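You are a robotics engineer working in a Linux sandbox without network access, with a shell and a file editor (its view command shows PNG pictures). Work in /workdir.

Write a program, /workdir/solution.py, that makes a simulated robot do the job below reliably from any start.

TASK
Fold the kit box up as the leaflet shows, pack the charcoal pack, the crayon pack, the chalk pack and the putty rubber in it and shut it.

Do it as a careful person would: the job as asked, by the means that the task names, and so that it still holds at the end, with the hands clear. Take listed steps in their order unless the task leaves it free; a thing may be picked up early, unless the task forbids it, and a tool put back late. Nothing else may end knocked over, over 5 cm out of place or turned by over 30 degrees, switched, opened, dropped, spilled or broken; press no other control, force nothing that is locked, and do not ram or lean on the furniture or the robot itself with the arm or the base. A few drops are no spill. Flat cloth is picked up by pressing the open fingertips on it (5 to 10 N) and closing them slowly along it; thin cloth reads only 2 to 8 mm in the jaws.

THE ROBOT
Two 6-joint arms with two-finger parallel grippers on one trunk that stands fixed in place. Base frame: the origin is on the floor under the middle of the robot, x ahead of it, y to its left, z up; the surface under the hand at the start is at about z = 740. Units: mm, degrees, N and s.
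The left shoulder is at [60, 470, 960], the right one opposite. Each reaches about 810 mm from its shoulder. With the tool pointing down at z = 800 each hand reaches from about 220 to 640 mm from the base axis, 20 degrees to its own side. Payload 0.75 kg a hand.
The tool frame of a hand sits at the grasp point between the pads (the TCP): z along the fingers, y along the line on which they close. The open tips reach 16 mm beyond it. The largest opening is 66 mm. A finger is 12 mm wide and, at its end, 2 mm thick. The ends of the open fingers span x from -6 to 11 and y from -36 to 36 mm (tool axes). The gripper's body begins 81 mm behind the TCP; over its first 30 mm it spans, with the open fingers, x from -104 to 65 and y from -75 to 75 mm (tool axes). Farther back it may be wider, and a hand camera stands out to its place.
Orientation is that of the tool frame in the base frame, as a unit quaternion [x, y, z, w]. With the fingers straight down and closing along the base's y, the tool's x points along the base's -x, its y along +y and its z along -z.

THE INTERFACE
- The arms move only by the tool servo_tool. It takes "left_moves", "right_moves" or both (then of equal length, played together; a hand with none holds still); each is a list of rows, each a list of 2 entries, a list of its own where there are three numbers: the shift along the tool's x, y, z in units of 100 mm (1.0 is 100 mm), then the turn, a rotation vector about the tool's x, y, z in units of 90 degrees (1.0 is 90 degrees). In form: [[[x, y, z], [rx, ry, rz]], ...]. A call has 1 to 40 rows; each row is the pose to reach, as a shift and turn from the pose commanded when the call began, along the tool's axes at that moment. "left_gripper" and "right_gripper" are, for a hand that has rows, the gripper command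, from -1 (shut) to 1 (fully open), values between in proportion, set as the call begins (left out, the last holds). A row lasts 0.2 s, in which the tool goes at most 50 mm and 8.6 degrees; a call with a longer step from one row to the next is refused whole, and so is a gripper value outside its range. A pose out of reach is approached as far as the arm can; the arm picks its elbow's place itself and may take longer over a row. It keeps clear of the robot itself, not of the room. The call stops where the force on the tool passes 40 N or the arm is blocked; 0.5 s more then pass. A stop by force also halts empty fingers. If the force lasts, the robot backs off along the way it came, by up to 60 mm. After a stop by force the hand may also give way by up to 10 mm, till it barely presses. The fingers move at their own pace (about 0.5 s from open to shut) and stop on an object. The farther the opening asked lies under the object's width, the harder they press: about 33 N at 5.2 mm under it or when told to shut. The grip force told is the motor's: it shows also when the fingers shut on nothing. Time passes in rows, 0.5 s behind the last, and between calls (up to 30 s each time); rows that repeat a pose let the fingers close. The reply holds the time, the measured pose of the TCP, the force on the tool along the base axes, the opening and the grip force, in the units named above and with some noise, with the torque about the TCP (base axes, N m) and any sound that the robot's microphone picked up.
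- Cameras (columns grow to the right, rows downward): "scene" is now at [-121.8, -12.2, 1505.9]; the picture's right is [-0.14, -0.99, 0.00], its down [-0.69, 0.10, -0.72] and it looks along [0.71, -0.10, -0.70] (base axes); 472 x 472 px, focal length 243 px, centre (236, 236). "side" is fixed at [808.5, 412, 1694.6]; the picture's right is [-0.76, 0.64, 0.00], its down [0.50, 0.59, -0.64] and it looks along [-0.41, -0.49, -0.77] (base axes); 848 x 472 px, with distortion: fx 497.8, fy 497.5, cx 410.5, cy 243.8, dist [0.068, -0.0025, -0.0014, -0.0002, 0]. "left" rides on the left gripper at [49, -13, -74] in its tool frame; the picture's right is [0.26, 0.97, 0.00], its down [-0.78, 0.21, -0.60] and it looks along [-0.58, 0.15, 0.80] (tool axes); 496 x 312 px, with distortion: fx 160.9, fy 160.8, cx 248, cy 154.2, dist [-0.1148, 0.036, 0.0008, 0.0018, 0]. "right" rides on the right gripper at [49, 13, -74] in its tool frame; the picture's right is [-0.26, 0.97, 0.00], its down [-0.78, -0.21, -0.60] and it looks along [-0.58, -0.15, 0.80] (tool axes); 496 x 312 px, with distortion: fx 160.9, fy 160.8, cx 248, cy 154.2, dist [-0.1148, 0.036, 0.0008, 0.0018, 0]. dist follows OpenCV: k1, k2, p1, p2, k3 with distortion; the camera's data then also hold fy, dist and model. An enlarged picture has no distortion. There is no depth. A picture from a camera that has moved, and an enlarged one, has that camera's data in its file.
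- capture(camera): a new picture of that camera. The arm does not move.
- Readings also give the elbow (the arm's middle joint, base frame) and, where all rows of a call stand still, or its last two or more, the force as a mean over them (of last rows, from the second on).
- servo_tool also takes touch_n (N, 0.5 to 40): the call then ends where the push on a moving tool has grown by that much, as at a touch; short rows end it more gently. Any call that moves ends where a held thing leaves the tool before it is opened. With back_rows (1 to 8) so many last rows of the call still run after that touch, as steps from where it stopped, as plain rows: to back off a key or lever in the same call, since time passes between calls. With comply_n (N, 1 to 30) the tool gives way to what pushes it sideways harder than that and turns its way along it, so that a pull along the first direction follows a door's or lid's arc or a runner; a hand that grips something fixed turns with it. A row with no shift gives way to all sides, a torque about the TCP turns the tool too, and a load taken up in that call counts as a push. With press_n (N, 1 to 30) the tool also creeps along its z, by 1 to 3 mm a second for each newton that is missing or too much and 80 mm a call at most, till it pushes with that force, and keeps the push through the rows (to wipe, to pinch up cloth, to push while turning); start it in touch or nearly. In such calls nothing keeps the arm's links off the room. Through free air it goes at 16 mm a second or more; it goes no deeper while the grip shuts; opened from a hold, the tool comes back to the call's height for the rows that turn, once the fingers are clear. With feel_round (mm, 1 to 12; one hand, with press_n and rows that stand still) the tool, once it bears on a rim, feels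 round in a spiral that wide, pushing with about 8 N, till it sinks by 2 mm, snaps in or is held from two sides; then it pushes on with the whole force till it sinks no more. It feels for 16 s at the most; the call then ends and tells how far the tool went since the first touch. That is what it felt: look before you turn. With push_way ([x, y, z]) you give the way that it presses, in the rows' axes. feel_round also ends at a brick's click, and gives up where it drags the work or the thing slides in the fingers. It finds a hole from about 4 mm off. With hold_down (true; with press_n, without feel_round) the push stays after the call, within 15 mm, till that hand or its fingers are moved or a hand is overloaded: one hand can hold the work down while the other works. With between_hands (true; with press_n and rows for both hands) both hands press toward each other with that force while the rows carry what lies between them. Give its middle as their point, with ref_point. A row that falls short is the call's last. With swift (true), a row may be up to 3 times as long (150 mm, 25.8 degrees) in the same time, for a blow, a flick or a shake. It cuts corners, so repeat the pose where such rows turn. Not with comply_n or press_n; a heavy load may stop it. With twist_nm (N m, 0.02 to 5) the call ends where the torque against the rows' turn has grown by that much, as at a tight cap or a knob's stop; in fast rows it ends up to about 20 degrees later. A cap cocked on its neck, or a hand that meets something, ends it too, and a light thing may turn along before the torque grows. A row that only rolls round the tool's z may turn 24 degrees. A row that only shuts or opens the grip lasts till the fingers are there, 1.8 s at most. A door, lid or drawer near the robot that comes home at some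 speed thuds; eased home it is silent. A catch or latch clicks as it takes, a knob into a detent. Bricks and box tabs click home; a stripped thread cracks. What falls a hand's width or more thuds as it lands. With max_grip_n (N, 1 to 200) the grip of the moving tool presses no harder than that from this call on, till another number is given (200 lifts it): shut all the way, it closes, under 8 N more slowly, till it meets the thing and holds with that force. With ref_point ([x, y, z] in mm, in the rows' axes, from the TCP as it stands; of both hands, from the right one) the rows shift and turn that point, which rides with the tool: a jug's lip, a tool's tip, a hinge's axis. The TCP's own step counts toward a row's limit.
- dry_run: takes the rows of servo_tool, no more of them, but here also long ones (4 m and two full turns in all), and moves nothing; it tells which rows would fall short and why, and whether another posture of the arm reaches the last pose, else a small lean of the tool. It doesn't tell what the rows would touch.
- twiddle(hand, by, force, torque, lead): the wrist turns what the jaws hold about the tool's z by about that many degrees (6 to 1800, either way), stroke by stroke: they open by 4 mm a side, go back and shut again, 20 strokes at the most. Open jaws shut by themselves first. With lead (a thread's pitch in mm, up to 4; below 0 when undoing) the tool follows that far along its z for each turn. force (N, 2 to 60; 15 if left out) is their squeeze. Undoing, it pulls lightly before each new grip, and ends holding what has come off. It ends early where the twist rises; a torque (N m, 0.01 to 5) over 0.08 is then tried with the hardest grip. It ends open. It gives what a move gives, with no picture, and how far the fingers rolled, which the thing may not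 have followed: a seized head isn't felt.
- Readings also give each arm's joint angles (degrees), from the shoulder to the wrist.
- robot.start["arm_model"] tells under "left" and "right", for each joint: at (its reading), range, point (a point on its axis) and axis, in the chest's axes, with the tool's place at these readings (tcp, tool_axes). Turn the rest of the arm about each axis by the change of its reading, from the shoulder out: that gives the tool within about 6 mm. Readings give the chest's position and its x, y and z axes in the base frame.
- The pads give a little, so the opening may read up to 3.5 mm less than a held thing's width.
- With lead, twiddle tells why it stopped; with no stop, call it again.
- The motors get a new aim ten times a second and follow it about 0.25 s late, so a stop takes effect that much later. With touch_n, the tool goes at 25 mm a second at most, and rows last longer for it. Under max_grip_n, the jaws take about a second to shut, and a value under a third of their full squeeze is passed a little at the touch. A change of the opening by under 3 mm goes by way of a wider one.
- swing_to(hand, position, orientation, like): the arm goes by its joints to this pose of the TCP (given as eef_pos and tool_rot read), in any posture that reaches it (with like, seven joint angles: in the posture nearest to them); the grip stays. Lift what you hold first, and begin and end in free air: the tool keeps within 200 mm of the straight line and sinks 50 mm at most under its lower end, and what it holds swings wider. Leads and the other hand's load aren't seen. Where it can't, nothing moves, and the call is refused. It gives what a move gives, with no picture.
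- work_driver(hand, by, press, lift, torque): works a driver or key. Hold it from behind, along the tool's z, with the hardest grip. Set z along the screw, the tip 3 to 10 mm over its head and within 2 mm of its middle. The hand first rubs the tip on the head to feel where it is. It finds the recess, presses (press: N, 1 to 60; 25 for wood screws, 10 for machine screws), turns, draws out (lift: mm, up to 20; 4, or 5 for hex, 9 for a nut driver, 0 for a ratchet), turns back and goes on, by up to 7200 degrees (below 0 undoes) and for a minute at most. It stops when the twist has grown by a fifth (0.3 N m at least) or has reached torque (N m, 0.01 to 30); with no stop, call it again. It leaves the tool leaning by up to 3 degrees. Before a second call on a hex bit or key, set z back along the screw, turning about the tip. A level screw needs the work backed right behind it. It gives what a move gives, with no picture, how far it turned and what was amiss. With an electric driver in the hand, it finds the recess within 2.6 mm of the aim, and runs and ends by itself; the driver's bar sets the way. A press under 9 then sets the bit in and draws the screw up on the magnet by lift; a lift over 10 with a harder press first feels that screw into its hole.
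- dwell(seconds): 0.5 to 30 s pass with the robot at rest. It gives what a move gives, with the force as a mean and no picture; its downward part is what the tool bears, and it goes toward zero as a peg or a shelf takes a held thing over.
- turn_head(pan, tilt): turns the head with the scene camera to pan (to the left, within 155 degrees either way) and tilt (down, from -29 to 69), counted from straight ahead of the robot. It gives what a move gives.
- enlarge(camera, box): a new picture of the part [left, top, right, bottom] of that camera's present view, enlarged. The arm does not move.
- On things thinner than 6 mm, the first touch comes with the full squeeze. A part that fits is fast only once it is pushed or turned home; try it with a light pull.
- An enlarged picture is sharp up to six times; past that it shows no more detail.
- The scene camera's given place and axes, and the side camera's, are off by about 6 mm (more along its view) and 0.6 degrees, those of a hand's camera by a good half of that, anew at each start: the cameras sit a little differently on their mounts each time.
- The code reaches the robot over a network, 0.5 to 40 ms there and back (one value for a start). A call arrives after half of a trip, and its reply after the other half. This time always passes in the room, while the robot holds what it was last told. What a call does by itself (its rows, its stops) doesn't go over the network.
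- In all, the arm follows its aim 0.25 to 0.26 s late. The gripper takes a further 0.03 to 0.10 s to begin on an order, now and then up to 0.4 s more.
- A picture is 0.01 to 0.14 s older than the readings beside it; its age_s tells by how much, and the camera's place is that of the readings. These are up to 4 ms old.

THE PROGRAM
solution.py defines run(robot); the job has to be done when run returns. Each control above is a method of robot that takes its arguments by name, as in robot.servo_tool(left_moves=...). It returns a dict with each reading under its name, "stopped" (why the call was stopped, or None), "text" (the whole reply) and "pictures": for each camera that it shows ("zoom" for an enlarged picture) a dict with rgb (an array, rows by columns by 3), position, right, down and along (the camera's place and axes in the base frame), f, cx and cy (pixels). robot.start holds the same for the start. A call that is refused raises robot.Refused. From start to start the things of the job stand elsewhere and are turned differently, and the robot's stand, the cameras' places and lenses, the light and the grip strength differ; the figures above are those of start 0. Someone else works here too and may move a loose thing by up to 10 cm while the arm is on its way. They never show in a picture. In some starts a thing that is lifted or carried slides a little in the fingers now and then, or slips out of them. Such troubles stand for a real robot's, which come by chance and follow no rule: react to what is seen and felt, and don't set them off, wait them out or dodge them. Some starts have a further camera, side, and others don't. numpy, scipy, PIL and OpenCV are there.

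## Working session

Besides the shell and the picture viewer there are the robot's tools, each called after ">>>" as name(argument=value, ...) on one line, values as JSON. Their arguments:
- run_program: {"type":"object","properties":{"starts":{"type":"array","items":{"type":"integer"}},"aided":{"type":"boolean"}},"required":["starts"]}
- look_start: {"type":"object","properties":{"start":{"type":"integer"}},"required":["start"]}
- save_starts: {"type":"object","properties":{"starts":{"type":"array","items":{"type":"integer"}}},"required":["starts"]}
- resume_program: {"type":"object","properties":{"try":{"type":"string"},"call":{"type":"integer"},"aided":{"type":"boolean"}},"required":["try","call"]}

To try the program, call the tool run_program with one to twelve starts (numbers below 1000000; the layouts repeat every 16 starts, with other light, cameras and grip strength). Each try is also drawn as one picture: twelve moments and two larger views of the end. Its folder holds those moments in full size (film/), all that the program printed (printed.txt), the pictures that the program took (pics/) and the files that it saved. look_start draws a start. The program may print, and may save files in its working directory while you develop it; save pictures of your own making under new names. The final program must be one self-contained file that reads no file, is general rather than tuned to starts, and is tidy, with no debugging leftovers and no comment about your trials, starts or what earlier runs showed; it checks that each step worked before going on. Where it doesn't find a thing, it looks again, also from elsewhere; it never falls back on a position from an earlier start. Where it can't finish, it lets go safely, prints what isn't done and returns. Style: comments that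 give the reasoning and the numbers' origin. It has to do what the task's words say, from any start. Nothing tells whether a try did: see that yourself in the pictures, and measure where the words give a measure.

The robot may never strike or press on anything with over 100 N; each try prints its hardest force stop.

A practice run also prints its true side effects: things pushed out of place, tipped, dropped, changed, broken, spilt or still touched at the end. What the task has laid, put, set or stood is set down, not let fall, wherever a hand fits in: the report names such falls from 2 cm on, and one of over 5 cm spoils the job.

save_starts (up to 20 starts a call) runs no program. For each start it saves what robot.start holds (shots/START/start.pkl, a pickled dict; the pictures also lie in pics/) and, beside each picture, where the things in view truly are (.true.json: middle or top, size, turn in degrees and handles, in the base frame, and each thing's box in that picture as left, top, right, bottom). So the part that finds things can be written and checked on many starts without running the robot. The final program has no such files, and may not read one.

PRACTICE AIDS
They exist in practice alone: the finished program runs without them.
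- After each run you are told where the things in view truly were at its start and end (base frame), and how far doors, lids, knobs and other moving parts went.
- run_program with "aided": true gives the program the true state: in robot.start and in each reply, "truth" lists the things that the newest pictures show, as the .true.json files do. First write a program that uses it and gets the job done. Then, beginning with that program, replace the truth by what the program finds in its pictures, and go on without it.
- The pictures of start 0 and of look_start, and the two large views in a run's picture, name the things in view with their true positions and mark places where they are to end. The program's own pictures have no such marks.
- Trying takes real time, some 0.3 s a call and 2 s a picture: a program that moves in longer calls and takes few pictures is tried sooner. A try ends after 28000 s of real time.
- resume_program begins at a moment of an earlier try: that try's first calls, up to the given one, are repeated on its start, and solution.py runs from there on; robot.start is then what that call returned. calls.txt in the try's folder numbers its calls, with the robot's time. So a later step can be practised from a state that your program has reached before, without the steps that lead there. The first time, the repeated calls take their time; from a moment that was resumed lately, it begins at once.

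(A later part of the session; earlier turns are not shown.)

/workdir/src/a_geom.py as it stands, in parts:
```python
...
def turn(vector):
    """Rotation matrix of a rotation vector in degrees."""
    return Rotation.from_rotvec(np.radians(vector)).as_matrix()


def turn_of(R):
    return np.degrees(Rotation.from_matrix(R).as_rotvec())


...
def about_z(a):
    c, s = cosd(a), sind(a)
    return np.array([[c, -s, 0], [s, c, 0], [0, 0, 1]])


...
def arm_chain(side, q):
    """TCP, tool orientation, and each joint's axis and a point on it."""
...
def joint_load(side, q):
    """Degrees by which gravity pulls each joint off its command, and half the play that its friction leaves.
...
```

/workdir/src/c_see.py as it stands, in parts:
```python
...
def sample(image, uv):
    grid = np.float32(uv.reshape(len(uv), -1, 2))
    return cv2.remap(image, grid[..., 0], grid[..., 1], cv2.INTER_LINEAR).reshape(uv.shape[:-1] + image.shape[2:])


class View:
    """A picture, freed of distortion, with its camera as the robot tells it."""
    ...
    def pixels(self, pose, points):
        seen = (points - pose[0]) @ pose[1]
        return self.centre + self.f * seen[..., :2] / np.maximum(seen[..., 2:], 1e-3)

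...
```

View /workdir/pics/m.png

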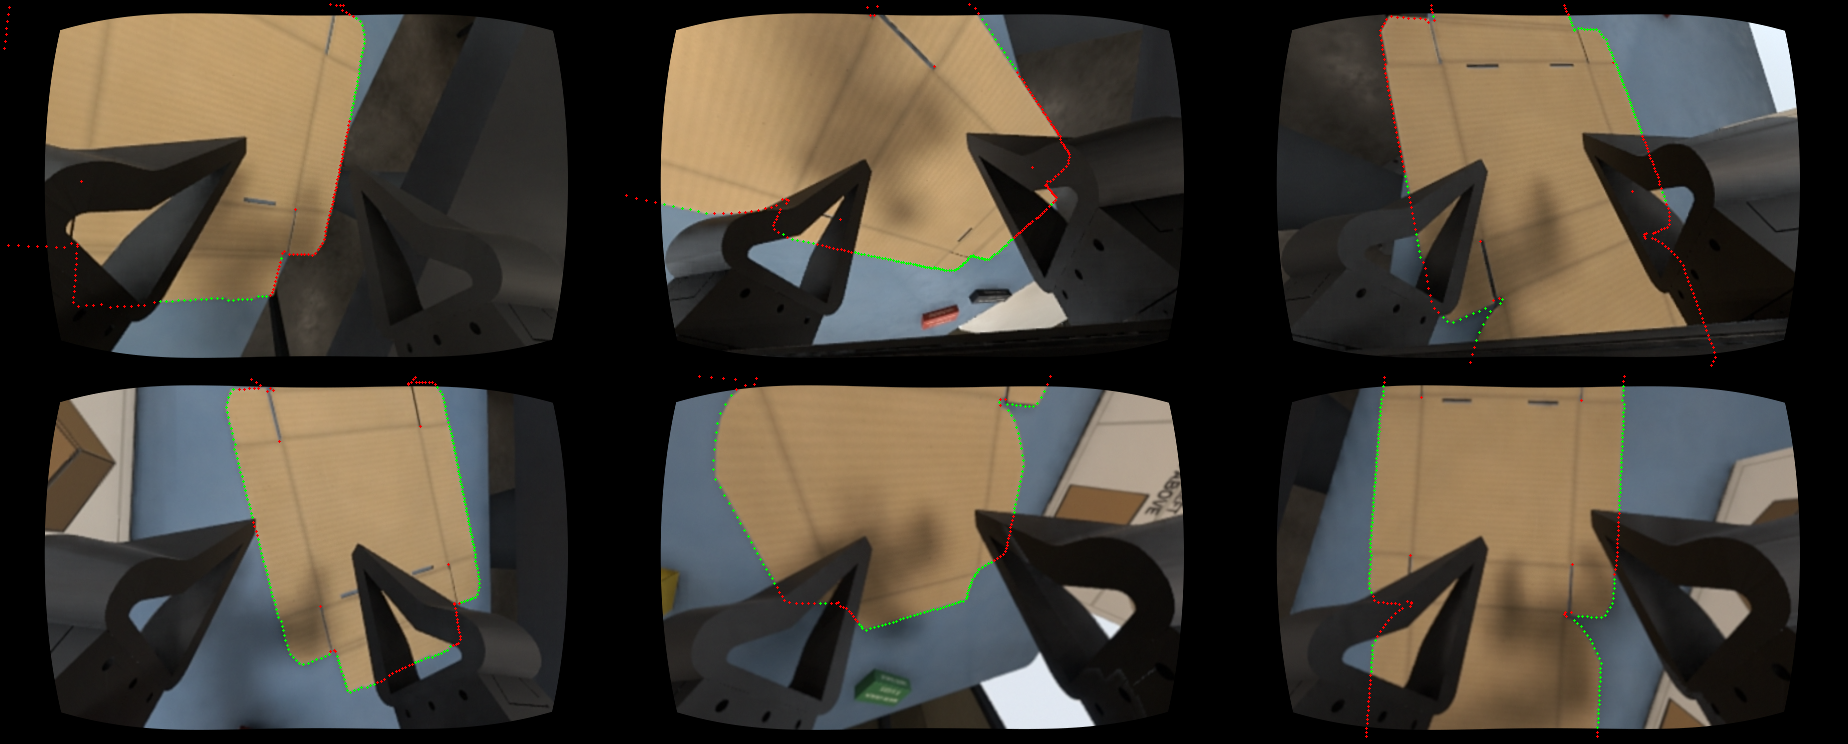

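```bash
cd /workdir && cat > /tmp/t3.py <<'E'
import pickle
from scipy.optimize import least_squares
exec(''.join(open(f'/workdir/src/{n}.py').read() for n in ('a_geom','b_card','c_see')))
np.set_printoptions(precision=2,suppress=True,linewidth=200)
D=pickle.load(open('/tmp/views2.pkl','rb')); sets=[(r,h,[d for d in D[r] if d['h']==h]) for r in D for h in ('left','right')]
for _,h,V in sets:
    for d in V: d['sag']=joint_load(1 if h=='left' else -1,d['q'])[0]; d['fk']=arm_chain(1 if h=='left' else -1,d['q'])[:2]
def res(x,raw=False):
    out=[]; g=x[48:]
    for k,(r,h,V) in enumerate(sets):
        a=x[12*k:12*k+12]; side=1 if h=='left' else -1; bx=g[18+3*(k//2):21+3*(k//2)]
        for d in V:
            p0,R0=d['fk']; p,R=arm_chain(side,d['q']+a[:6]+g[:6]*d['sag']+g[6:12]*d['s']+g[12:18]*np.tanh(d['sag']/.2))[:2]
            e=p+R@((d['told'][0]-p0)@R0+a[6:9]); A=R@turn(a[9:])@R0.T@d['told'][1]
            W=about_z(bx[2]); c=np.array([400,0,740.]); e2=c+W@(d['cam'][0]-c)+[bx[0],bx[1],0]
            out.append(np.r_[(e-e2)@R,turn_of(A@(W@d['cam'][1]).T)@R]/(1 if raw else np.hypot(d['sd'],[.2]*3+[.05]*3)))
    return np.array(out)
for name,sg in (('none',[1e-4]*18),('flex',[1]*6+[1e-4]*12),('flex+fric',[1]*6+[.3]*6+[1e-4]*6),('all',[1]*6+[.3]*12)):
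    S=np.r_[np.tile(SPREAD[:12],4),sg,[10,10,3]*2]
    s=least_squares(lambda z:np.r_[res(z*S).ravel(),z],np.zeros(len(S)),max_nfev=6); x=s.x*S
    print(name,round(s.cost),res(x,True).std(0),'flex',x[48:54],'fr',x[54:60],'bl',x[60:66],'box',x[66:])
    print('    ',x[:48].reshape(4,12)[:,[1,2,4,6,7,8]].ravel())
E
python /tmp/t3.py
```

```text
none 47 [0.48 0.57 0.46 0.1  0.13 0.11] flex [ 0. -0.  0.  0.  0. -0.] fr [-0. -0. -0. -0. -0. -0.] bl [-0.  0.  0.  0.  0. -0.] box [-0.21 -0.65  0.13  2.19 -3.67 -0.31]
     [-0.2  -0.09  1.33 -0.3   5.31  2.56 -0.08  0.32 -0.4  -2.09  3.59 -6.5  -0.04  0.   -1.68  6.35 -0.3  -0.17  0.66 -0.55  0.59 -1.57  2.02  3.13]
flex 46 [0.47 0.57 0.46 0.1  0.12 0.11] flex [-0.   -0.07  0.61  0.05  0.    0.  ] fr [-0. -0. -0. -0. -0. -0.] bl [ 0.  0.  0.  0. -0. -0.] box [-0.26 -0.65  0.13  2.14 -3.68 -0.3 ]
     [-0.11 -0.3   1.32 -0.29  5.3   2.64  0.    0.14 -0.41 -2.08  3.61 -6.45  0.04 -0.2  -1.69  6.36 -0.3  -0.11  0.74 -0.73  0.57 -1.55  2.02  3.11]
flex+fric 44 [0.45 0.57 0.43 0.1  0.12 0.1 ] flex [ 0.   -0.08  0.43  0.01 -0.01 -0.  ] fr [-0.02 -0.02 -0.03 -0.02 -0.02 -0.02] bl [ 0.  0. -0.  0.  0. -0.] box [-0.21 -0.58  0.14  2.17 -3.71 -0.3 ]
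     [-0.1  -0.22  1.29 -0.23  5.31  2.49  0.04  0.18 -0.43 -2.05  3.58 -6.59  0.06 -0.13 -1.71  6.42 -0.29 -0.19  0.78 -0.69  0.55 -1.48  1.98  2.88]
all 44 [0.45 0.57 0.43 0.1  0.12 0.1 ] flex [-0.   -0.08  0.44 -0.06  0.    0.  ] fr [-0.02 -0.02 -0.03 -0.02 -0.02 -0.02] bl [ 0.    0.04  0.    0.02 -0.   -0.  ] box [-0.21 -0.58  0.14  2.17 -3.71 -0.3 ]
     [-0.14 -0.23  1.29 -0.23  5.31  2.49  0.    0.17 -0.43 -2.04  3.59 -6.6   0.02 -0.14 -1.71  6.42 -0.29 -0.19  0.75 -0.7   0.55 -1.48  1.98  2.88]
```

```bash
cd /workdir && sed -i 's/^FLEX = .2 .*/FLEX = np.array([0, 0, .4, 0, 0, 0])                 # what the links bend, as a share of the joints'"'"' sag/' src/c_see.py && cat > /tmp/t4.py <<'E'
import pickle,time,sys,json
from PIL import Image
exec(''.join(open(f'/workdir/src/{n}.py').read() for n in ('a_geom','b_card','c_see')))
ims=[]
for s in (0,236,270,304,321,338,355,202):
    d=pickle.load(open(f'shots/{s}/start.pkl','rb')); v=View('scene',d['pictures']['scene'])
    X,Y=np.meshgrid(np.arange(900,100,-3.),np.arange(660,-660,-3.),indexing='ij'); uv=v.pixels(v.told,np.dstack([X,Y,X*0+740]))
    im=sample(v.rgb,uv); w=sample(v.warmth,uv)-v.card
    ims.append(np.vstack([im,cv2.applyColorMap(np.uint8(np.clip((w+.5)/.7,0,1)*255),cv2.COLORMAP_JET)[...,::-1]]))
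    print(s,round(v.card,2))
Image.fromarray(np.vstack([np.hstack(ims[:4]),np.hstack(ims[4:])])).save('pics/m.png')
E
python /tmp/t4.py
```

```text
0 0.2
236 0.2
270 0.18
304 0.2
321 0.21
338 0.2
355 0.23
202 0.25
```

View /workdir/pics/m.png

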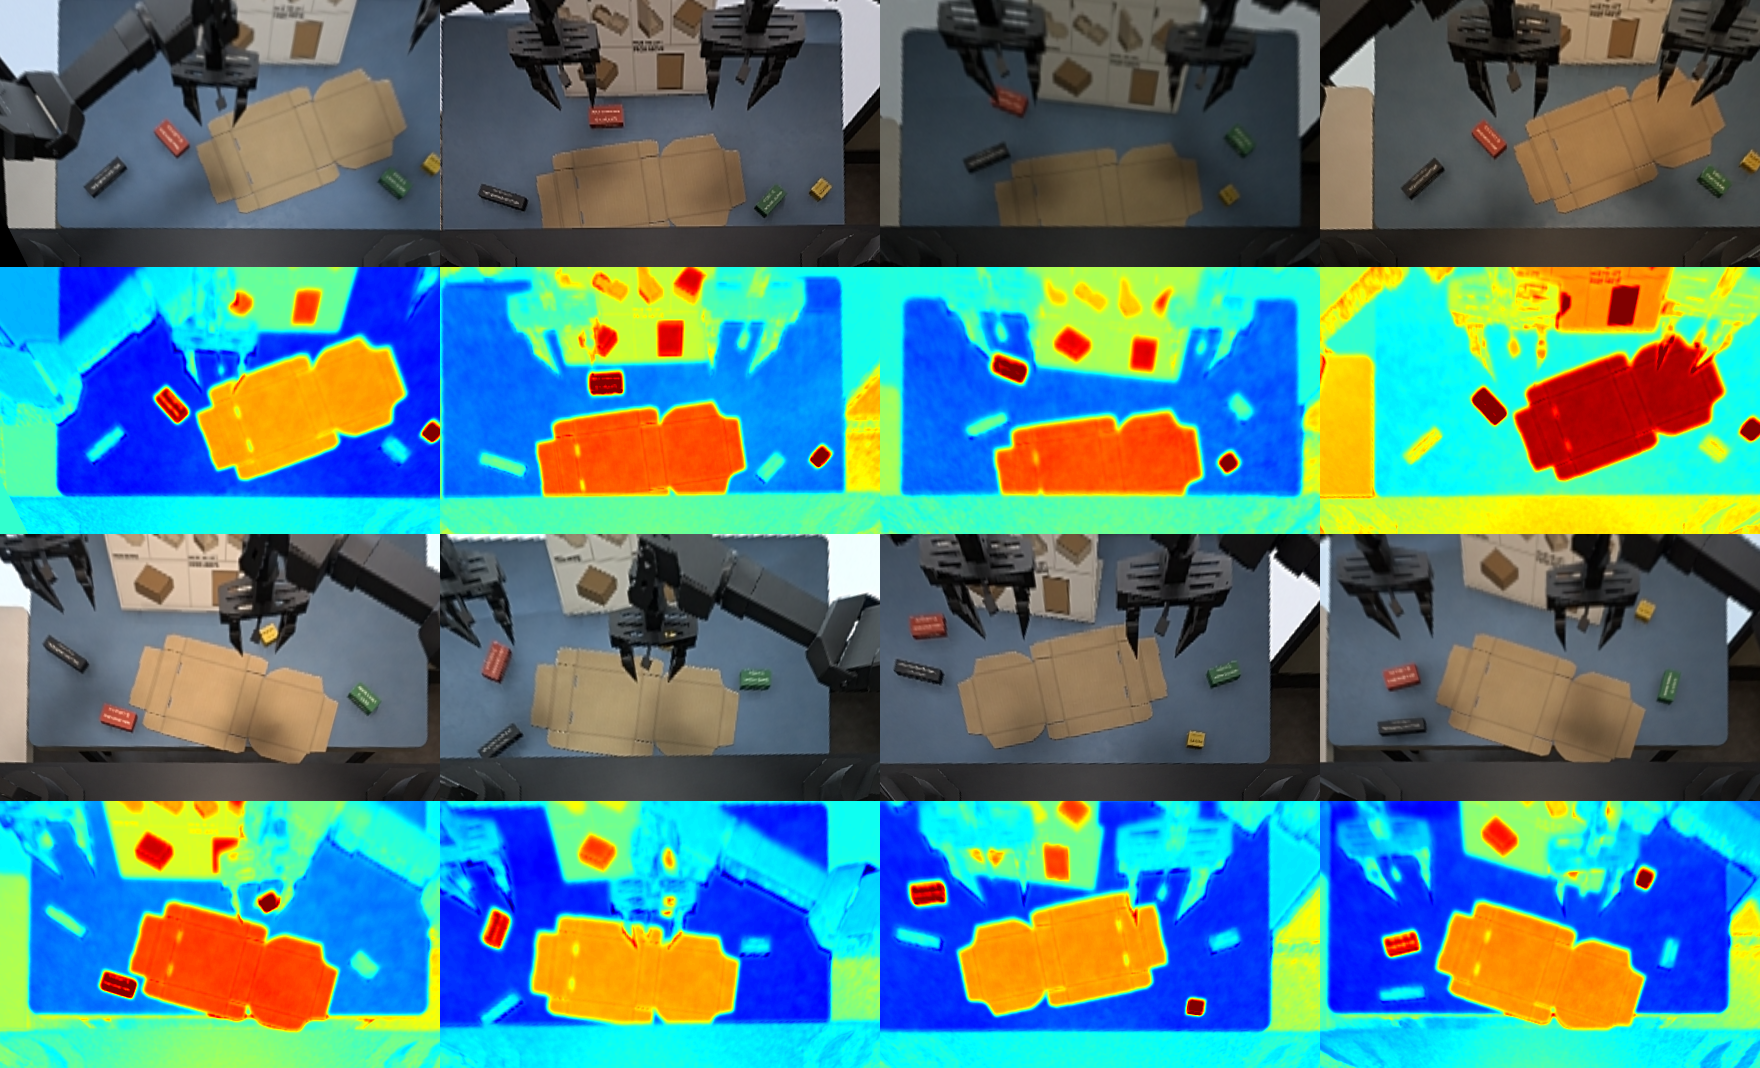

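```bash
cd /workdir; ls; ls src tools runs; wc -l src/*; cat src/a_geom.py
```

```text
log.pkl
pics
runs
shots
solution.py
src
start0
states.pkl
tools
views.pkl
runs:
002_start0
003_start13
004_start13
005_start13
006_start13
006_start4
007_start4
008_start4
009_start4
010_start4
011_start13
012_start13
013_start2
014_start13
014_start4
015_start4
016_start4
017_start4
018_start4
019_start4
020_start4

src:
a_geom.py
b_card.py
c_see.py

tools:
common.py
drawfit.py
e1.py
e10.py
e2.py
e3.py
e4.py
e5.py
e6.py
e7.py
e8.py
e9.py
fitarm.py
fitj.py
fitviews.py
lib0.py
lib1.py
mock.py
mont.py
vis.py
  149 src/a_geom.py
  135 src/b_card.py
  196 src/c_see.py
  480 total
"""Folds the kit box, packs the four packs in it and shuts it.

Lengths are in mm, angles in degrees, forces in N.  Positions are true ones in the base frame; the arms' readings
are corrected by a calibration that is made on the flat blank at the beginning.
"""
from itertools import product

import cv2
import numpy as np
from scipy.spatial.transform import Rotation

TABLE = 740.
UP = np.array([0., 0., 1.])


class Trouble(Exception):
    """A step did not go as planned.  The hands withdraw and the step is planned anew from a fresh look."""


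def unit(v):
    v = np.asarray(v, float)
    return v / np.linalg.norm(v)


def sind(a):
    return np.sin(np.radians(a))


def cosd(a):
    return np.cos(np.radians(a))


def wrap(a, period=360.):
    return (a + period / 2) % period - period / 2


def turn(vector):
    """Rotation matrix of a rotation vector in degrees."""
    return Rotation.from_rotvec(np.radians(vector)).as_matrix()


def turn_of(R):
    return np.degrees(Rotation.from_matrix(R).as_rotvec())


def about_y(a):
    c, s = cosd(a), sind(a)
    return np.array([[c, 0, s], [0, 1, 0], [-s, 0, c]])


def about_z(a):
    c, s = cosd(a), sind(a)
    return np.array([[c, -s, 0], [s, c, 0], [0, 0, 1]])


def tool_frame(z, y):
    """Tool orientation with the fingers along z, closing as nearly along y as they can."""
    z = unit(z)
    y = unit(y - np.dot(y, z) * z)
    return np.column_stack([np.cross(y, z), y, z])


# ---------------------------------------------------------------------------------------------------- the arms
# Link lengths and joint ranges (less a little) are those of robot.start["arm_model"].  "side" is +1 for the left
# arm and -1 for the right one, whose rolling joints count the other way round.
UPPER_ARM = np.array([59.55, 0., 300.])
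FOREARM = 300.
WRIST_TO_TCP = 199.7
JOINT_RANGE = np.array([[-172, 172], [-102, 68], [4, 176], [-172, 172], [-103, 124], [-172, 172.]])
STIFFNESS = np.array([8., 4.6, 4., 3., 3., 1.])      # N m per degree by which a joint trails its command


def shoulder(side):
    return np.array([60., 470. * side, 960.])


def arm_chain(side, q):
    """TCP, tool orientation, and each joint's axis and a point on it."""
    A = about_z(-side * q[0])
    B = A @ about_y(q[1])
    C = B @ about_y(q[2])
    D = C @ about_z(-side * q[3])
    R = D @ about_y(q[4]) @ about_z(-side * q[5])
    s = shoulder(side)
    elbow = s + B @ UPPER_ARM
    wrist = elbow + FOREARM * C[:, 2]
    axes = np.array([-side * UP, A[:, 1], A[:, 1], -side * C[:, 2], D[:, 1], -side * R[:, 2]])
    return wrist + WRIST_TO_TCP * R[:, 2], R, axes, np.array([s, s, elbow, wrist, wrist, wrist])


def arm_joints(side, p, R, near=None):
    """Joint angles for a pose, and their margin to the ends of range and reach (below 0: out of reach).

    Of the two wrist postures this takes the one nearest to the angles "near", or else the wrist bent down.
    """
    w = p - WRIST_TO_TCP * R[:, 2] - shoulder(side)
    upper, kink = np.linalg.norm(UPPER_ARM), np.degrees(np.arctan2(UPPER_ARM[0], UPPER_ARM[2]))
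    reach = np.linalg.norm(w)
    bend = np.degrees(np.arccos(np.clip((reach ** 2 - upper ** 2 - FOREARM ** 2) / (2 * upper * FOREARM), -1, 1)))
    pan = np.degrees(np.arctan2(w[1], w[0]))
    lift = np.degrees(np.arctan2(np.hypot(w[0], w[1]), w[2])
                      - np.arctan2(FOREARM * sind(bend), upper + FOREARM * cosd(bend)))
    M = (about_z(pan) @ about_y(lift + bend)).T @ R
    postures = [np.r_[-side * pan, lift - kink, bend + kink, np.degrees(
        [-side * np.arctan2(s * M[1, 2], s * M[0, 2]), s * np.arccos(np.clip(M[2, 2], -1, 1)),
         -side * np.arctan2(s * M[2, 1], -s * M[2, 0])])] for s in (1, -1)]
    q = postures[0] if near is None else min(postures, key=lambda a: np.abs(a - near).sum())
    # A straight wrist is singular, and the last 10 mm of reach leave the elbow nearly straight.
    return q, min(np.min(q - JOINT_RANGE[:, 0]), np.min(JOINT_RANGE[:, 1] - q), abs(q[4]) - 8, 596 - reach)


def joint_load(side, q):
    """Degrees by which gravity pulls each joint off its command, and half the play that its friction leaves.

    The factors (degrees per metre of lever) were fitted to readings against commands in free air.
    """
    _, R, axes, at = arm_chain(side, q)
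    elbow, wrist = at[2], at[3]
    hand = wrist + 100 * R[:, 2]

    def lever(i, point):
        d = point - at[i]
        return (axes[i, 1] * d[0] - axes[i, 0] * d[1]) / 1000

    sag = np.array([0, .32 * lever(1, elbow) + 1.23 * lever(1, wrist) + 1.46 * lever(1, hand),
                    .28 * lever(2, wrist) + 1.07 * lever(2, hand), 4.3 * lever(3, hand), 2.1 * lever(4, hand), 0])
    return sag, np.array([.16, .28 + 1.7 * abs(lever(1, hand)), .42, .17, .28, .18])


def fingertip(y=0.):
    """Middle of a fingertip's end in the tool frame; y is half the opening, signed for the finger meant."""
    return np.array([2.5, y, 16.])


def hand_spheres(side, p, R, opening):
    """Centres and radii of spheres that cover the gripper (the interface gives its size) and the forearm."""
    y = opening / 2
    parts = np.array([[0, s * (y + d), z, r] for s in (1, -1) for d, z, r in ((4, -8, 12), (8, -35, 19), (12, -65, 25))]
                     + [[0, 50, -100, 27], [0, -50, -100, 27], [0, 0, -108, 38], [48, 0, -82, 22], [-76, 0, -108, 32],
                        [-42, 0, -118, 30], [0, 0, -155, 42], [0, 0, -200, 40]], float)
    at = arm_chain(side, arm_joints(side, p, R)[0])[3]
    forearm = [at[3] + (at[2] - at[3]) * k for k in (.2, .4, .6, .8, 1)]
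    return np.vstack([p + parts[:, :3] @ R.T, forearm]), np.r_[parts[:, 3], [38] * 5]


def gap_between(a, b):
    return np.min(np.linalg.norm(a[0][:, None] - b[0], axis=2) - a[1][:, None] - b[1])
```

```bash
cd /workdir; cat src/b_card.py; cat src/c_see.py
```

```text
# ---------------------------------------------------------------------------------------------------- the blank
# Box axes: the origin lies on the table under the middle of the base, v runs toward the lid, u across.
# The outlines were measured on pictures of the flat blank.
HALF = 1.5                                           # half the card's thickness


def mirrored(outline):
    return [(-u, v) for u, v in outline[::-1]]


def both_halves(outline):
    return outline + mirrored(outline)


SIDE = [(96.5, -98.5), (149.6, -98.5), (149.6, 98.5), (96.5, 98.5)]
BACK_EAR = [(100.2, 98.2), (147.9, 98.2), (147.9, 138.2), (137.9, 157.9), (100.2, 157.9)]
FRONT_EAR = [(u, -v) for u, v in BACK_EAR[::-1]]
WING = [(91.9, 160), (102, 162.1), (110.3, 168.2), (119.4, 178.1), (127.7, 191.3), (137, 208.7), (137, 323.5),
        (91.9, 340.5)]
# name: (panel that it hangs on, a point of its crease, way from the crease to its free edge, outline)
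PANELS = {
    'base': (None, None, None, both_halves([(96.5, -101.5), (96.5, 101.5)])),
    'side+': ('base', (96.5, 0), (1, 0), SIDE),
    'side-': ('base', (-96.5, 0), (-1, 0), mirrored(SIDE)),
    'front ear+': ('side+', (124, -98.2), (0, -1), FRONT_EAR),
    'front ear-': ('side-', (-124, -98.2), (0, -1), mirrored(FRONT_EAR)),
    'back ear+': ('side+', (124, 98.2), (0, 1), BACK_EAR),
    'back ear-': ('side-', (-124, 98.2), (0, 1), mirrored(BACK_EAR)),
    'front': ('base', (0, -101.5), (0, -1), both_halves([(97.9, -154.6), (97.9, -101.5)])),
    'top': ('front', (0, -154.6), (0, -1), both_halves([(93.7, -161.4), (93.7, -154.6)])),
    'inner': ('top', (0, -161.4), (0, -1), both_halves(
        [(34.6, -213), (36.8, -216), (68.4, -216), (70.3, -213), (90.5, -213), (93.7, -161.4)])),
    'back': ('base', (0, 101.5), (0, 1), both_halves([(96.5, 101.5), (96.5, 154.6)])),
    'lid': ('back', (0, 154.6), (0, 1), both_halves([(91.9, 154.6), (91.9, 347.6)])),
    'wing+': ('lid', (91.9, 266), (1, 0), WING),
    'wing-': ('lid', (-91.9, 266), (-1, 0), mirrored(WING)),
    'flap': ('lid', (0, 347.6), (0, 1), both_halves([(86.5, 347.6), (75.5, 392.6)])),
}
NAMES = list(PANELS)
CREASES = NAMES[1:]


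def edge_points():
    """Points every 5 mm round all panels: their panel's number, flat position and outward direction."""
    found = []
    for i, (_, _, _, outline) in enumerate(PANELS.values()):
        corners = np.array(outline, float)
        for a, b in zip(corners, np.roll(corners, -1, 0)):
            count, along = int(np.linalg.norm(b - a) / 5), unit(b - a)
            found += [[i, *(a + (b - a) * (j + .5) / count), 0, along[1], -along[0], 0] for j in range(count)]
    found = np.array(found)
    return found[:, 0].astype(int), found[:, 1:4], found[:, 4:]


def half_planes(outline):
    hull = cv2.convexHull(np.float32(outline))[:, 0].astype(float)
    along = np.roll(hull, -1, 0) - hull
    outward = np.c_[along[:, 1], -along[:, 0]] / np.linalg.norm(along, axis=1)[:, None]
    return outward, np.sum(outward * hull, 1)


def hangs_on(name, crease):
    return name is not None and (name == crease or hangs_on(PANELS[name][0], crease))


EDGE_PANEL, EDGE_POINT, EDGE_OUTWARD = edge_points()
BOUNDS = [half_planes(panel[3]) for panel in PANELS.values()]
MOVED_BY = np.array([[hangs_on(name, crease) for crease in CREASES] for name in NAMES])


class Box:
    """The blank at some place with its creases at some angles (0 flat, 90 as in the shut box)."""

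    def __init__(self, x, y, yaw, angles):
        self.origin, self.yaw, self.axes = np.array([x, y, TABLE]), yaw, about_z(yaw)
        self.angles = {name: angles.get(name, 0.) for name in CREASES}
        # For each panel, rotation and shift from flat box coordinates to the base frame.
        self.frames = {'base': (self.axes, self.origin + HALF * UP)}
        for name in CREASES:
            parent, point, (du, dv), _ = PANELS[name]
            fold, point = turn(np.array([dv, -du, 0]) * self.angles[name]), np.r_[point, 0.]
            R, t = self.frames[parent]
            self.frames[name] = R @ fold, t + R @ (point - fold @ point)

    def but(self, angles):
        return Box(*self.origin[:2], self.yaw, {**self.angles, **angles})

    def at(self, u, v, z=0.):
        return self.origin + self.axes @ [u, v, z]

    def way(self, u, v, z=0.):
        return self.axes @ [u, v, z]

    def local(self, point):
        return (point - self.origin) @ self.axes

    def on(self, name, u, v, z=0.):
        """Where the point of a panel now is that lies at (u, v), z over the card's middle, in the flat blank."""
        R, t = self.frames[name]
        return t + R @ [u, v, z]

    def crease(self, name):
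        """A point of the crease, the way in which the panel runs when flat, and the way in which it folds."""
        parent, point, way, _ = PANELS[name]
        R = self.frames[parent][0]
        return self.on(parent, *point), R @ np.r_[way, 0.], R[:, 2]

    def edges(self):
        """The edge points with their outward directions and their panels' normals."""
        R = np.array([frame[0] for frame in self.frames.values()])[EDGE_PANEL]
        t = np.array([frame[1] for frame in self.frames.values()])[EDGE_PANEL]
        return np.einsum('nij,nj->ni', R, EDGE_POINT) + t, np.einsum('nij,nj->ni', R, EDGE_OUTWARD), R[:, :, 2]

    def first_hit(self, eye, rays):
        """For each ray, the multiple of its length at which it first meets a panel (infinite if it meets none)."""
        nearest = np.full(len(rays), np.inf)
        for (R, t), (outward, limit) in zip(self.frames.values(), BOUNDS):
            start, ways = (eye - t) @ R, rays @ R
            far = -start[2] / np.where(np.abs(ways[:, 2]) < 1e-9, 1e-9, ways[:, 2])
            inside = np.all((start[:2] + far[:, None] * ways[:, :2]) @ outward.T < limit, 1)
            nearest = np.where(inside & (far > 0), np.minimum(nearest, far), nearest)
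        return nearest

    def clearance(self, spheres, ignore=()):
        """Least gap between spheres and the card."""
        centres, radii = spheres
        gaps = []
        for (name, (R, t)), (outward, limit) in zip(self.frames.items(), BOUNDS):
            if name not in ignore:
                flat = (centres - t) @ R
                beside = np.maximum(np.max(flat[:, :2] @ outward.T - limit, 1), 0)
                gaps.append(np.min(np.hypot(beside, flat[:, 2]) - radii - HALF))
        return min(gaps)


# ---------------------------------------------------------------------------------------------------- seeing
# One vector holds all that is estimated from pictures.  For each arm: six joint zeros, then shift and turn of its
# camera on the gripper.  Then shift and turn of the scene camera, x, y and yaw of the box, and its crease angles.
ARM_AT = {'left': 0, 'right': 12}
SCENE_AT, BOX_AT, CREASE_AT = 24, 30, 33
# Spreads to begin with, from the errors that the interface names; the wrist's zeros are the least sure.
SPREAD = np.r_[[1.2, 1.2, 1.2, 3, 2, 3, 4, 4, 4, .2, .2, .2] * 2, [5] * 3, [.5] * 3, 10, 10, 3, [.3] * len(CREASES)]
FLEX = np.array([0, 0, .4, 0, 0, 0])                 # what the links bend, as a share of the joints' sag
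CARD_OVER_TABLE = .39                                # the card's warmth less the blue table's, in any light


def true_joints(side, q, zero):
    return q + zero + FLEX * joint_load(side, q)[0]


def sample(image, uv):
    grid = np.float32(uv.reshape(len(uv), -1, 2))
    return cv2.remap(image, grid[..., 0], grid[..., 1], cv2.INTER_LINEAR).reshape(uv.shape[:-1] + image.shape[2:])


class View:
    """A picture, freed of distortion, with its camera as the robot tells it."""

    def __init__(self, camera, picture, joints=None):
        self.camera, self.joints = camera, joints
        self.rgb, self.f = picture['rgb'], picture['f']
        self.centre = np.array([picture['cx'], picture['cy']]) - .5
        if 'dist' in picture:
            lens = np.array([[self.f, 0, self.centre[0]], [0, picture['fy'], self.centre[1]], [0, 0, 1]])
            border = np.array([60, 30])              # straightening a wide lens spreads the picture
            self.centre = self.centre + border
            plain = np.array([[self.f, 0, self.centre[0]], [0, self.f, self.centre[1]], [0, 0, 1]])
            size = tuple(int(n) for n in np.array(self.rgb.shape[1::-1]) + 2 * border)
            maps = cv2.initUndistortRectifyMap(lens, np.array(picture['dist'], float), None, plain, size, cv2.CV_32FC1)
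            self.rgb = cv2.remap(self.rgb, *maps, cv2.INTER_LINEAR)
        self.size = np.array(self.rgb.shape[1::-1])
        left, _, right = np.linalg.svd(np.column_stack([picture['right'], picture['down'], picture['along']]))
        self.told = np.array(picture['position'], float), left @ right
        smooth = cv2.GaussianBlur(np.float32(self.rgb), (0, 0), .6)
        red, _, blue = cv2.split(smooth)
        self.warmth = (red - blue) / (red + blue + 16)
        self.light = np.log(smooth.mean(2) + 8)
        # The colour cast differs between cameras, so the card's warmth is taken from the picture itself.
        warm = self.warmth[self.warmth > .15]
        self.card = np.median(warm) if len(warm) > 500 else .26

    def pose(self, state):
        """The camera's true place and axes according to a state."""
        eye, axes = self.told
        if self.camera == 'scene':
            return eye + state[SCENE_AT:SCENE_AT + 3], turn(state[SCENE_AT + 3:SCENE_AT + 6]) @ axes
        arm, side = state[ARM_AT[self.camera]:][:12], 1 if self.camera == 'left' else -1
        p0, R0 = arm_chain(side, self.joints)[:2]
        p, R = arm_chain(side, true_joints(side, self.joints, arm[:6]))[:2]
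        return p + R @ ((eye - p0) @ R0 + arm[6:9]), R @ turn(arm[9:]) @ R0.T @ axes

    def unknowns(self):
        return range(SCENE_AT, BOX_AT) if self.camera == 'scene' else range(ARM_AT[self.camera], ARM_AT[self.camera] + 12)

    def pixels(self, pose, points):
        seen = (points - pose[0]) @ pose[1]
        return self.centre + self.f * seen[..., :2] / np.maximum(seen[..., 2:], 1e-3)

    def rays(self, pose, pixels):
        """Rays through pixels, scaled to a depth of 1 mm."""
        return np.c_[(pixels - self.centre) / self.f, np.ones(len(pixels))] @ pose[1].T


def box_of(state):
    return Box(*state[BOX_AT:CREASE_AT], dict(zip(CREASES, state[CREASE_AT:])))


class Outline:
    """The box's edge points that a view should show, each with the line of pixels across it."""

    def __init__(self, view, pose, box):
        points, outward, normal = box.edges()
        depth = (points - pose[0]) @ pose[1][:, 2]
        middle = view.pixels(pose, points)
        along = view.pixels(pose, points + np.cross(normal, outward)) - middle
        across = np.c_[along[:, 1], -along[:, 0]] / np.maximum(np.linalg.norm(along, axis=1), 1e-6)[:, None]
        across *= np.sign(np.sum(across * (view.pixels(pose, points + outward) - middle), 1) + 1e-9)[:, None]
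        # Of the card's two faces, the one that lies farther out in the picture makes the outline.
        thick = np.sum(across * (view.pixels(pose, points + HALF * normal) - middle), 1)
        face = np.where(thick > 0, HALF, -HALF)
        pixel = middle + np.abs(thick)[:, None] * across
        keep = np.nonzero((depth > 25) & np.all((pixel > 3) & (pixel < view.size - 4), 1))[0]
        step = np.clip(5 * view.f / depth[keep], 3, 8)[:, None] * across[keep]
        own, near, far = (box.first_hit(pose[0], view.rays(pose, p)) - depth[keep]
                          for p in (middle[keep] - .3 * step, pixel[keep] + .4 * step, pixel[keep] + step))
        free = (own > -12) & (np.minimum(near, far) > 12) & (np.isinf(near) == np.isinf(far))
        self.index = i = keep[free]
        self.on_table = np.isinf(far[free])
        self.face, self.pixel, self.across = face[i], pixel[i], across[i]
        self.cut = np.where(np.sum(outward[i] * (pose[0] - points[i]), 1) > 0, 2 * np.abs(thick[i]), 0)

    def evidence(self, view, offsets):
        """How much the picture looks like the edge at each of these half-pixel offsets across it."""
        steps = np.arange(offsets[0] - 4, offsets[-1] + 4.1, .5)
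        line = self.pixel[:, None] + steps[None, :, None] * self.across[:, None]
        warmth, light = sample(view.warmth, line), sample(view.light, line)
        k = np.arange(len(offsets)) + 8

        def mean(profile, first, last):
            total = np.c_[np.zeros(len(profile)), np.cumsum(profile, 1)]
            return (total[:, k + last + 1] - total[:, k + first]) / (last - first + 1)

        # Card inside and blue table outside; the robot is neither, but grey.
        inside, outside = mean(warmth, -8, -3) - view.card, mean(warmth, 3, 8) - view.card
        fits = (inside > -.14) & (outside < -.8 * CARD_OVER_TABLE) & (mean(light, 3, 8) > np.log(24))
        against_table = np.where(fits, (mean(warmth, -3, -1) - mean(warmth, 1, 3)) / CARD_OVER_TABLE, 0)
        return np.where(self.on_table[:, None], against_table, 0)

    def match(self, view, reach):
        """Looks for each edge point within reach pixels, and keeps those that are found."""
        self.wanted = self.index
        self.found = self.pixel
        if not len(self.index):
            return
        offsets = np.arange(-reach, reach + .1, .5)
        score = self.evidence(view, offsets)
        best = np.argmax(score * (1 - .4 * (offsets / reach) ** 2), 1)
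        rows, j = np.arange(len(best)), np.clip(best, 1, len(offsets) - 2)
        a, b, c = score[rows, j - 1], score[rows, j], score[rows, j + 1]
        shift = offsets[j] + .5 * np.clip(.5 * (a - c) / np.minimum(a - 2 * b + c, -1e-6), -1, 1)
        good = (j == best) & (b > .12)
        self.found = (self.pixel + shift[:, None] * self.across)[good]
        self.index, self.face, self.across = self.index[good], self.face[good], self.across[good]


def equations(view, outline, state, scale):
    """Normal equations for the state from one view, and the misses in pixels.  Misses beyond scale count little."""
    pose, box = view.pose(state), box_of(state)
    points, _, normal = box.edges()
    points = points[outline.index] + outline.face[:, None] * normal[outline.index]
    miss = np.sum(outline.across * (view.pixels(pose, points) - outline.found), 1)
    seen = (points - pose[0]) @ pose[1]
    # Change of the miss per mm that the point moves.
    slope = (np.c_[outline.across, -np.sum(outline.across * seen[:, :2], 1) / seen[:, 2]]
             * (view.f / seen[:, 2:])) @ pose[1].T
    by_camera = -np.c_[slope, np.radians(np.cross(points - pose[0], slope))]
    J = np.zeros((len(miss), len(state)))
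    for i in view.unknowns():
        moved = view.pose(state + .01 * (np.arange(len(state)) == i))
        J[:, i] = by_camera @ np.r_[moved[0] - pose[0], turn_of(moved[1] @ pose[1].T)] / .01
    J[:, BOX_AT:CREASE_AT] = np.c_[slope[:, :2], np.radians(np.cross(points - box.origin, slope)[:, 2])]
    for i, name in enumerate(CREASES):
        point, out, up = box.crease(name)
        J[:, CREASE_AT + i] = (np.radians(np.cross(points - point, slope) @ np.cross(out, up))
                               * MOVED_BY[EDGE_PANEL[outline.index], i])
    weight = 1 / (1 + (miss / scale) ** 2) ** 2 / (1.5 * scale) ** 2
    # Each picture has a small pose error of its own (play in the joints), which no number of edge points averages out.
    own = np.array([.3] * 3 + [.02] * 3 if view.camera == 'scene' else [.7] * 3 + [.15] * 3)
    shared = J.T @ (weight[:, None] * by_camera)
    takes = shared @ np.linalg.inv(by_camera.T @ (weight[:, None] * by_camera) + np.diag(own ** -2))
    return (J.T @ (weight[:, None] * J) - takes @ shared.T,
            J.T @ (weight * miss) - takes @ (by_camera.T @ (weight * miss)), miss)


class Estimate:
    """The state with its covariance; each look at the box corrects both (an iterated Kalman update)."""

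    def __init__(self):
        self.state, self.cov = np.zeros(len(SPREAD)), np.diag(SPREAD ** 2)

    @property
    def box(self):
        return box_of(self.state)

    def suppose(self, index, value, spread):
        """Forgets what was known of one unknown."""
        self.cov[index], self.cov[:, index] = 0, 0
        self.state[index], self.cov[index, index] = value, spread ** 2

    def place_box(self, x, y, yaw, spread=10.):
        for i, (value, s) in enumerate(((x, spread), (y, spread), (yaw, spread / 3))):
            self.suppose(BOX_AT + i, value, s)

    def set_crease(self, name, angle, spread=10.):
        self.suppose(CREASE_AT + CREASES.index(name), angle, spread)

    def fit(self, views, reaches):
        """State and covariance that fit the views, and for each view the edge points wanted and those that fit."""
        state, known = self.state.copy(), np.linalg.inv(self.cov)
        for reach in reaches:
            outlines = [Outline(view, view.pose(state), box_of(state)) for view in views]
            for view, outline in zip(views, outlines):
                outline.match(view, reach)
            for scale in (max(reach / 2.5, 1), max(reach / 5, .8)):
                parts = [equations(view, outline, state, scale) for view, outline in zip(views, outlines)]
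                information = known + sum(part[0] for part in parts)
                state -= np.linalg.solve(information, known @ (state - self.state) + sum(part[1] for part in parts))
        return state, np.linalg.inv(information), [
            (outline.wanted, outline.index[np.abs(part[2]) < 1.8]) for outline, part in zip(outlines, parts)]
```

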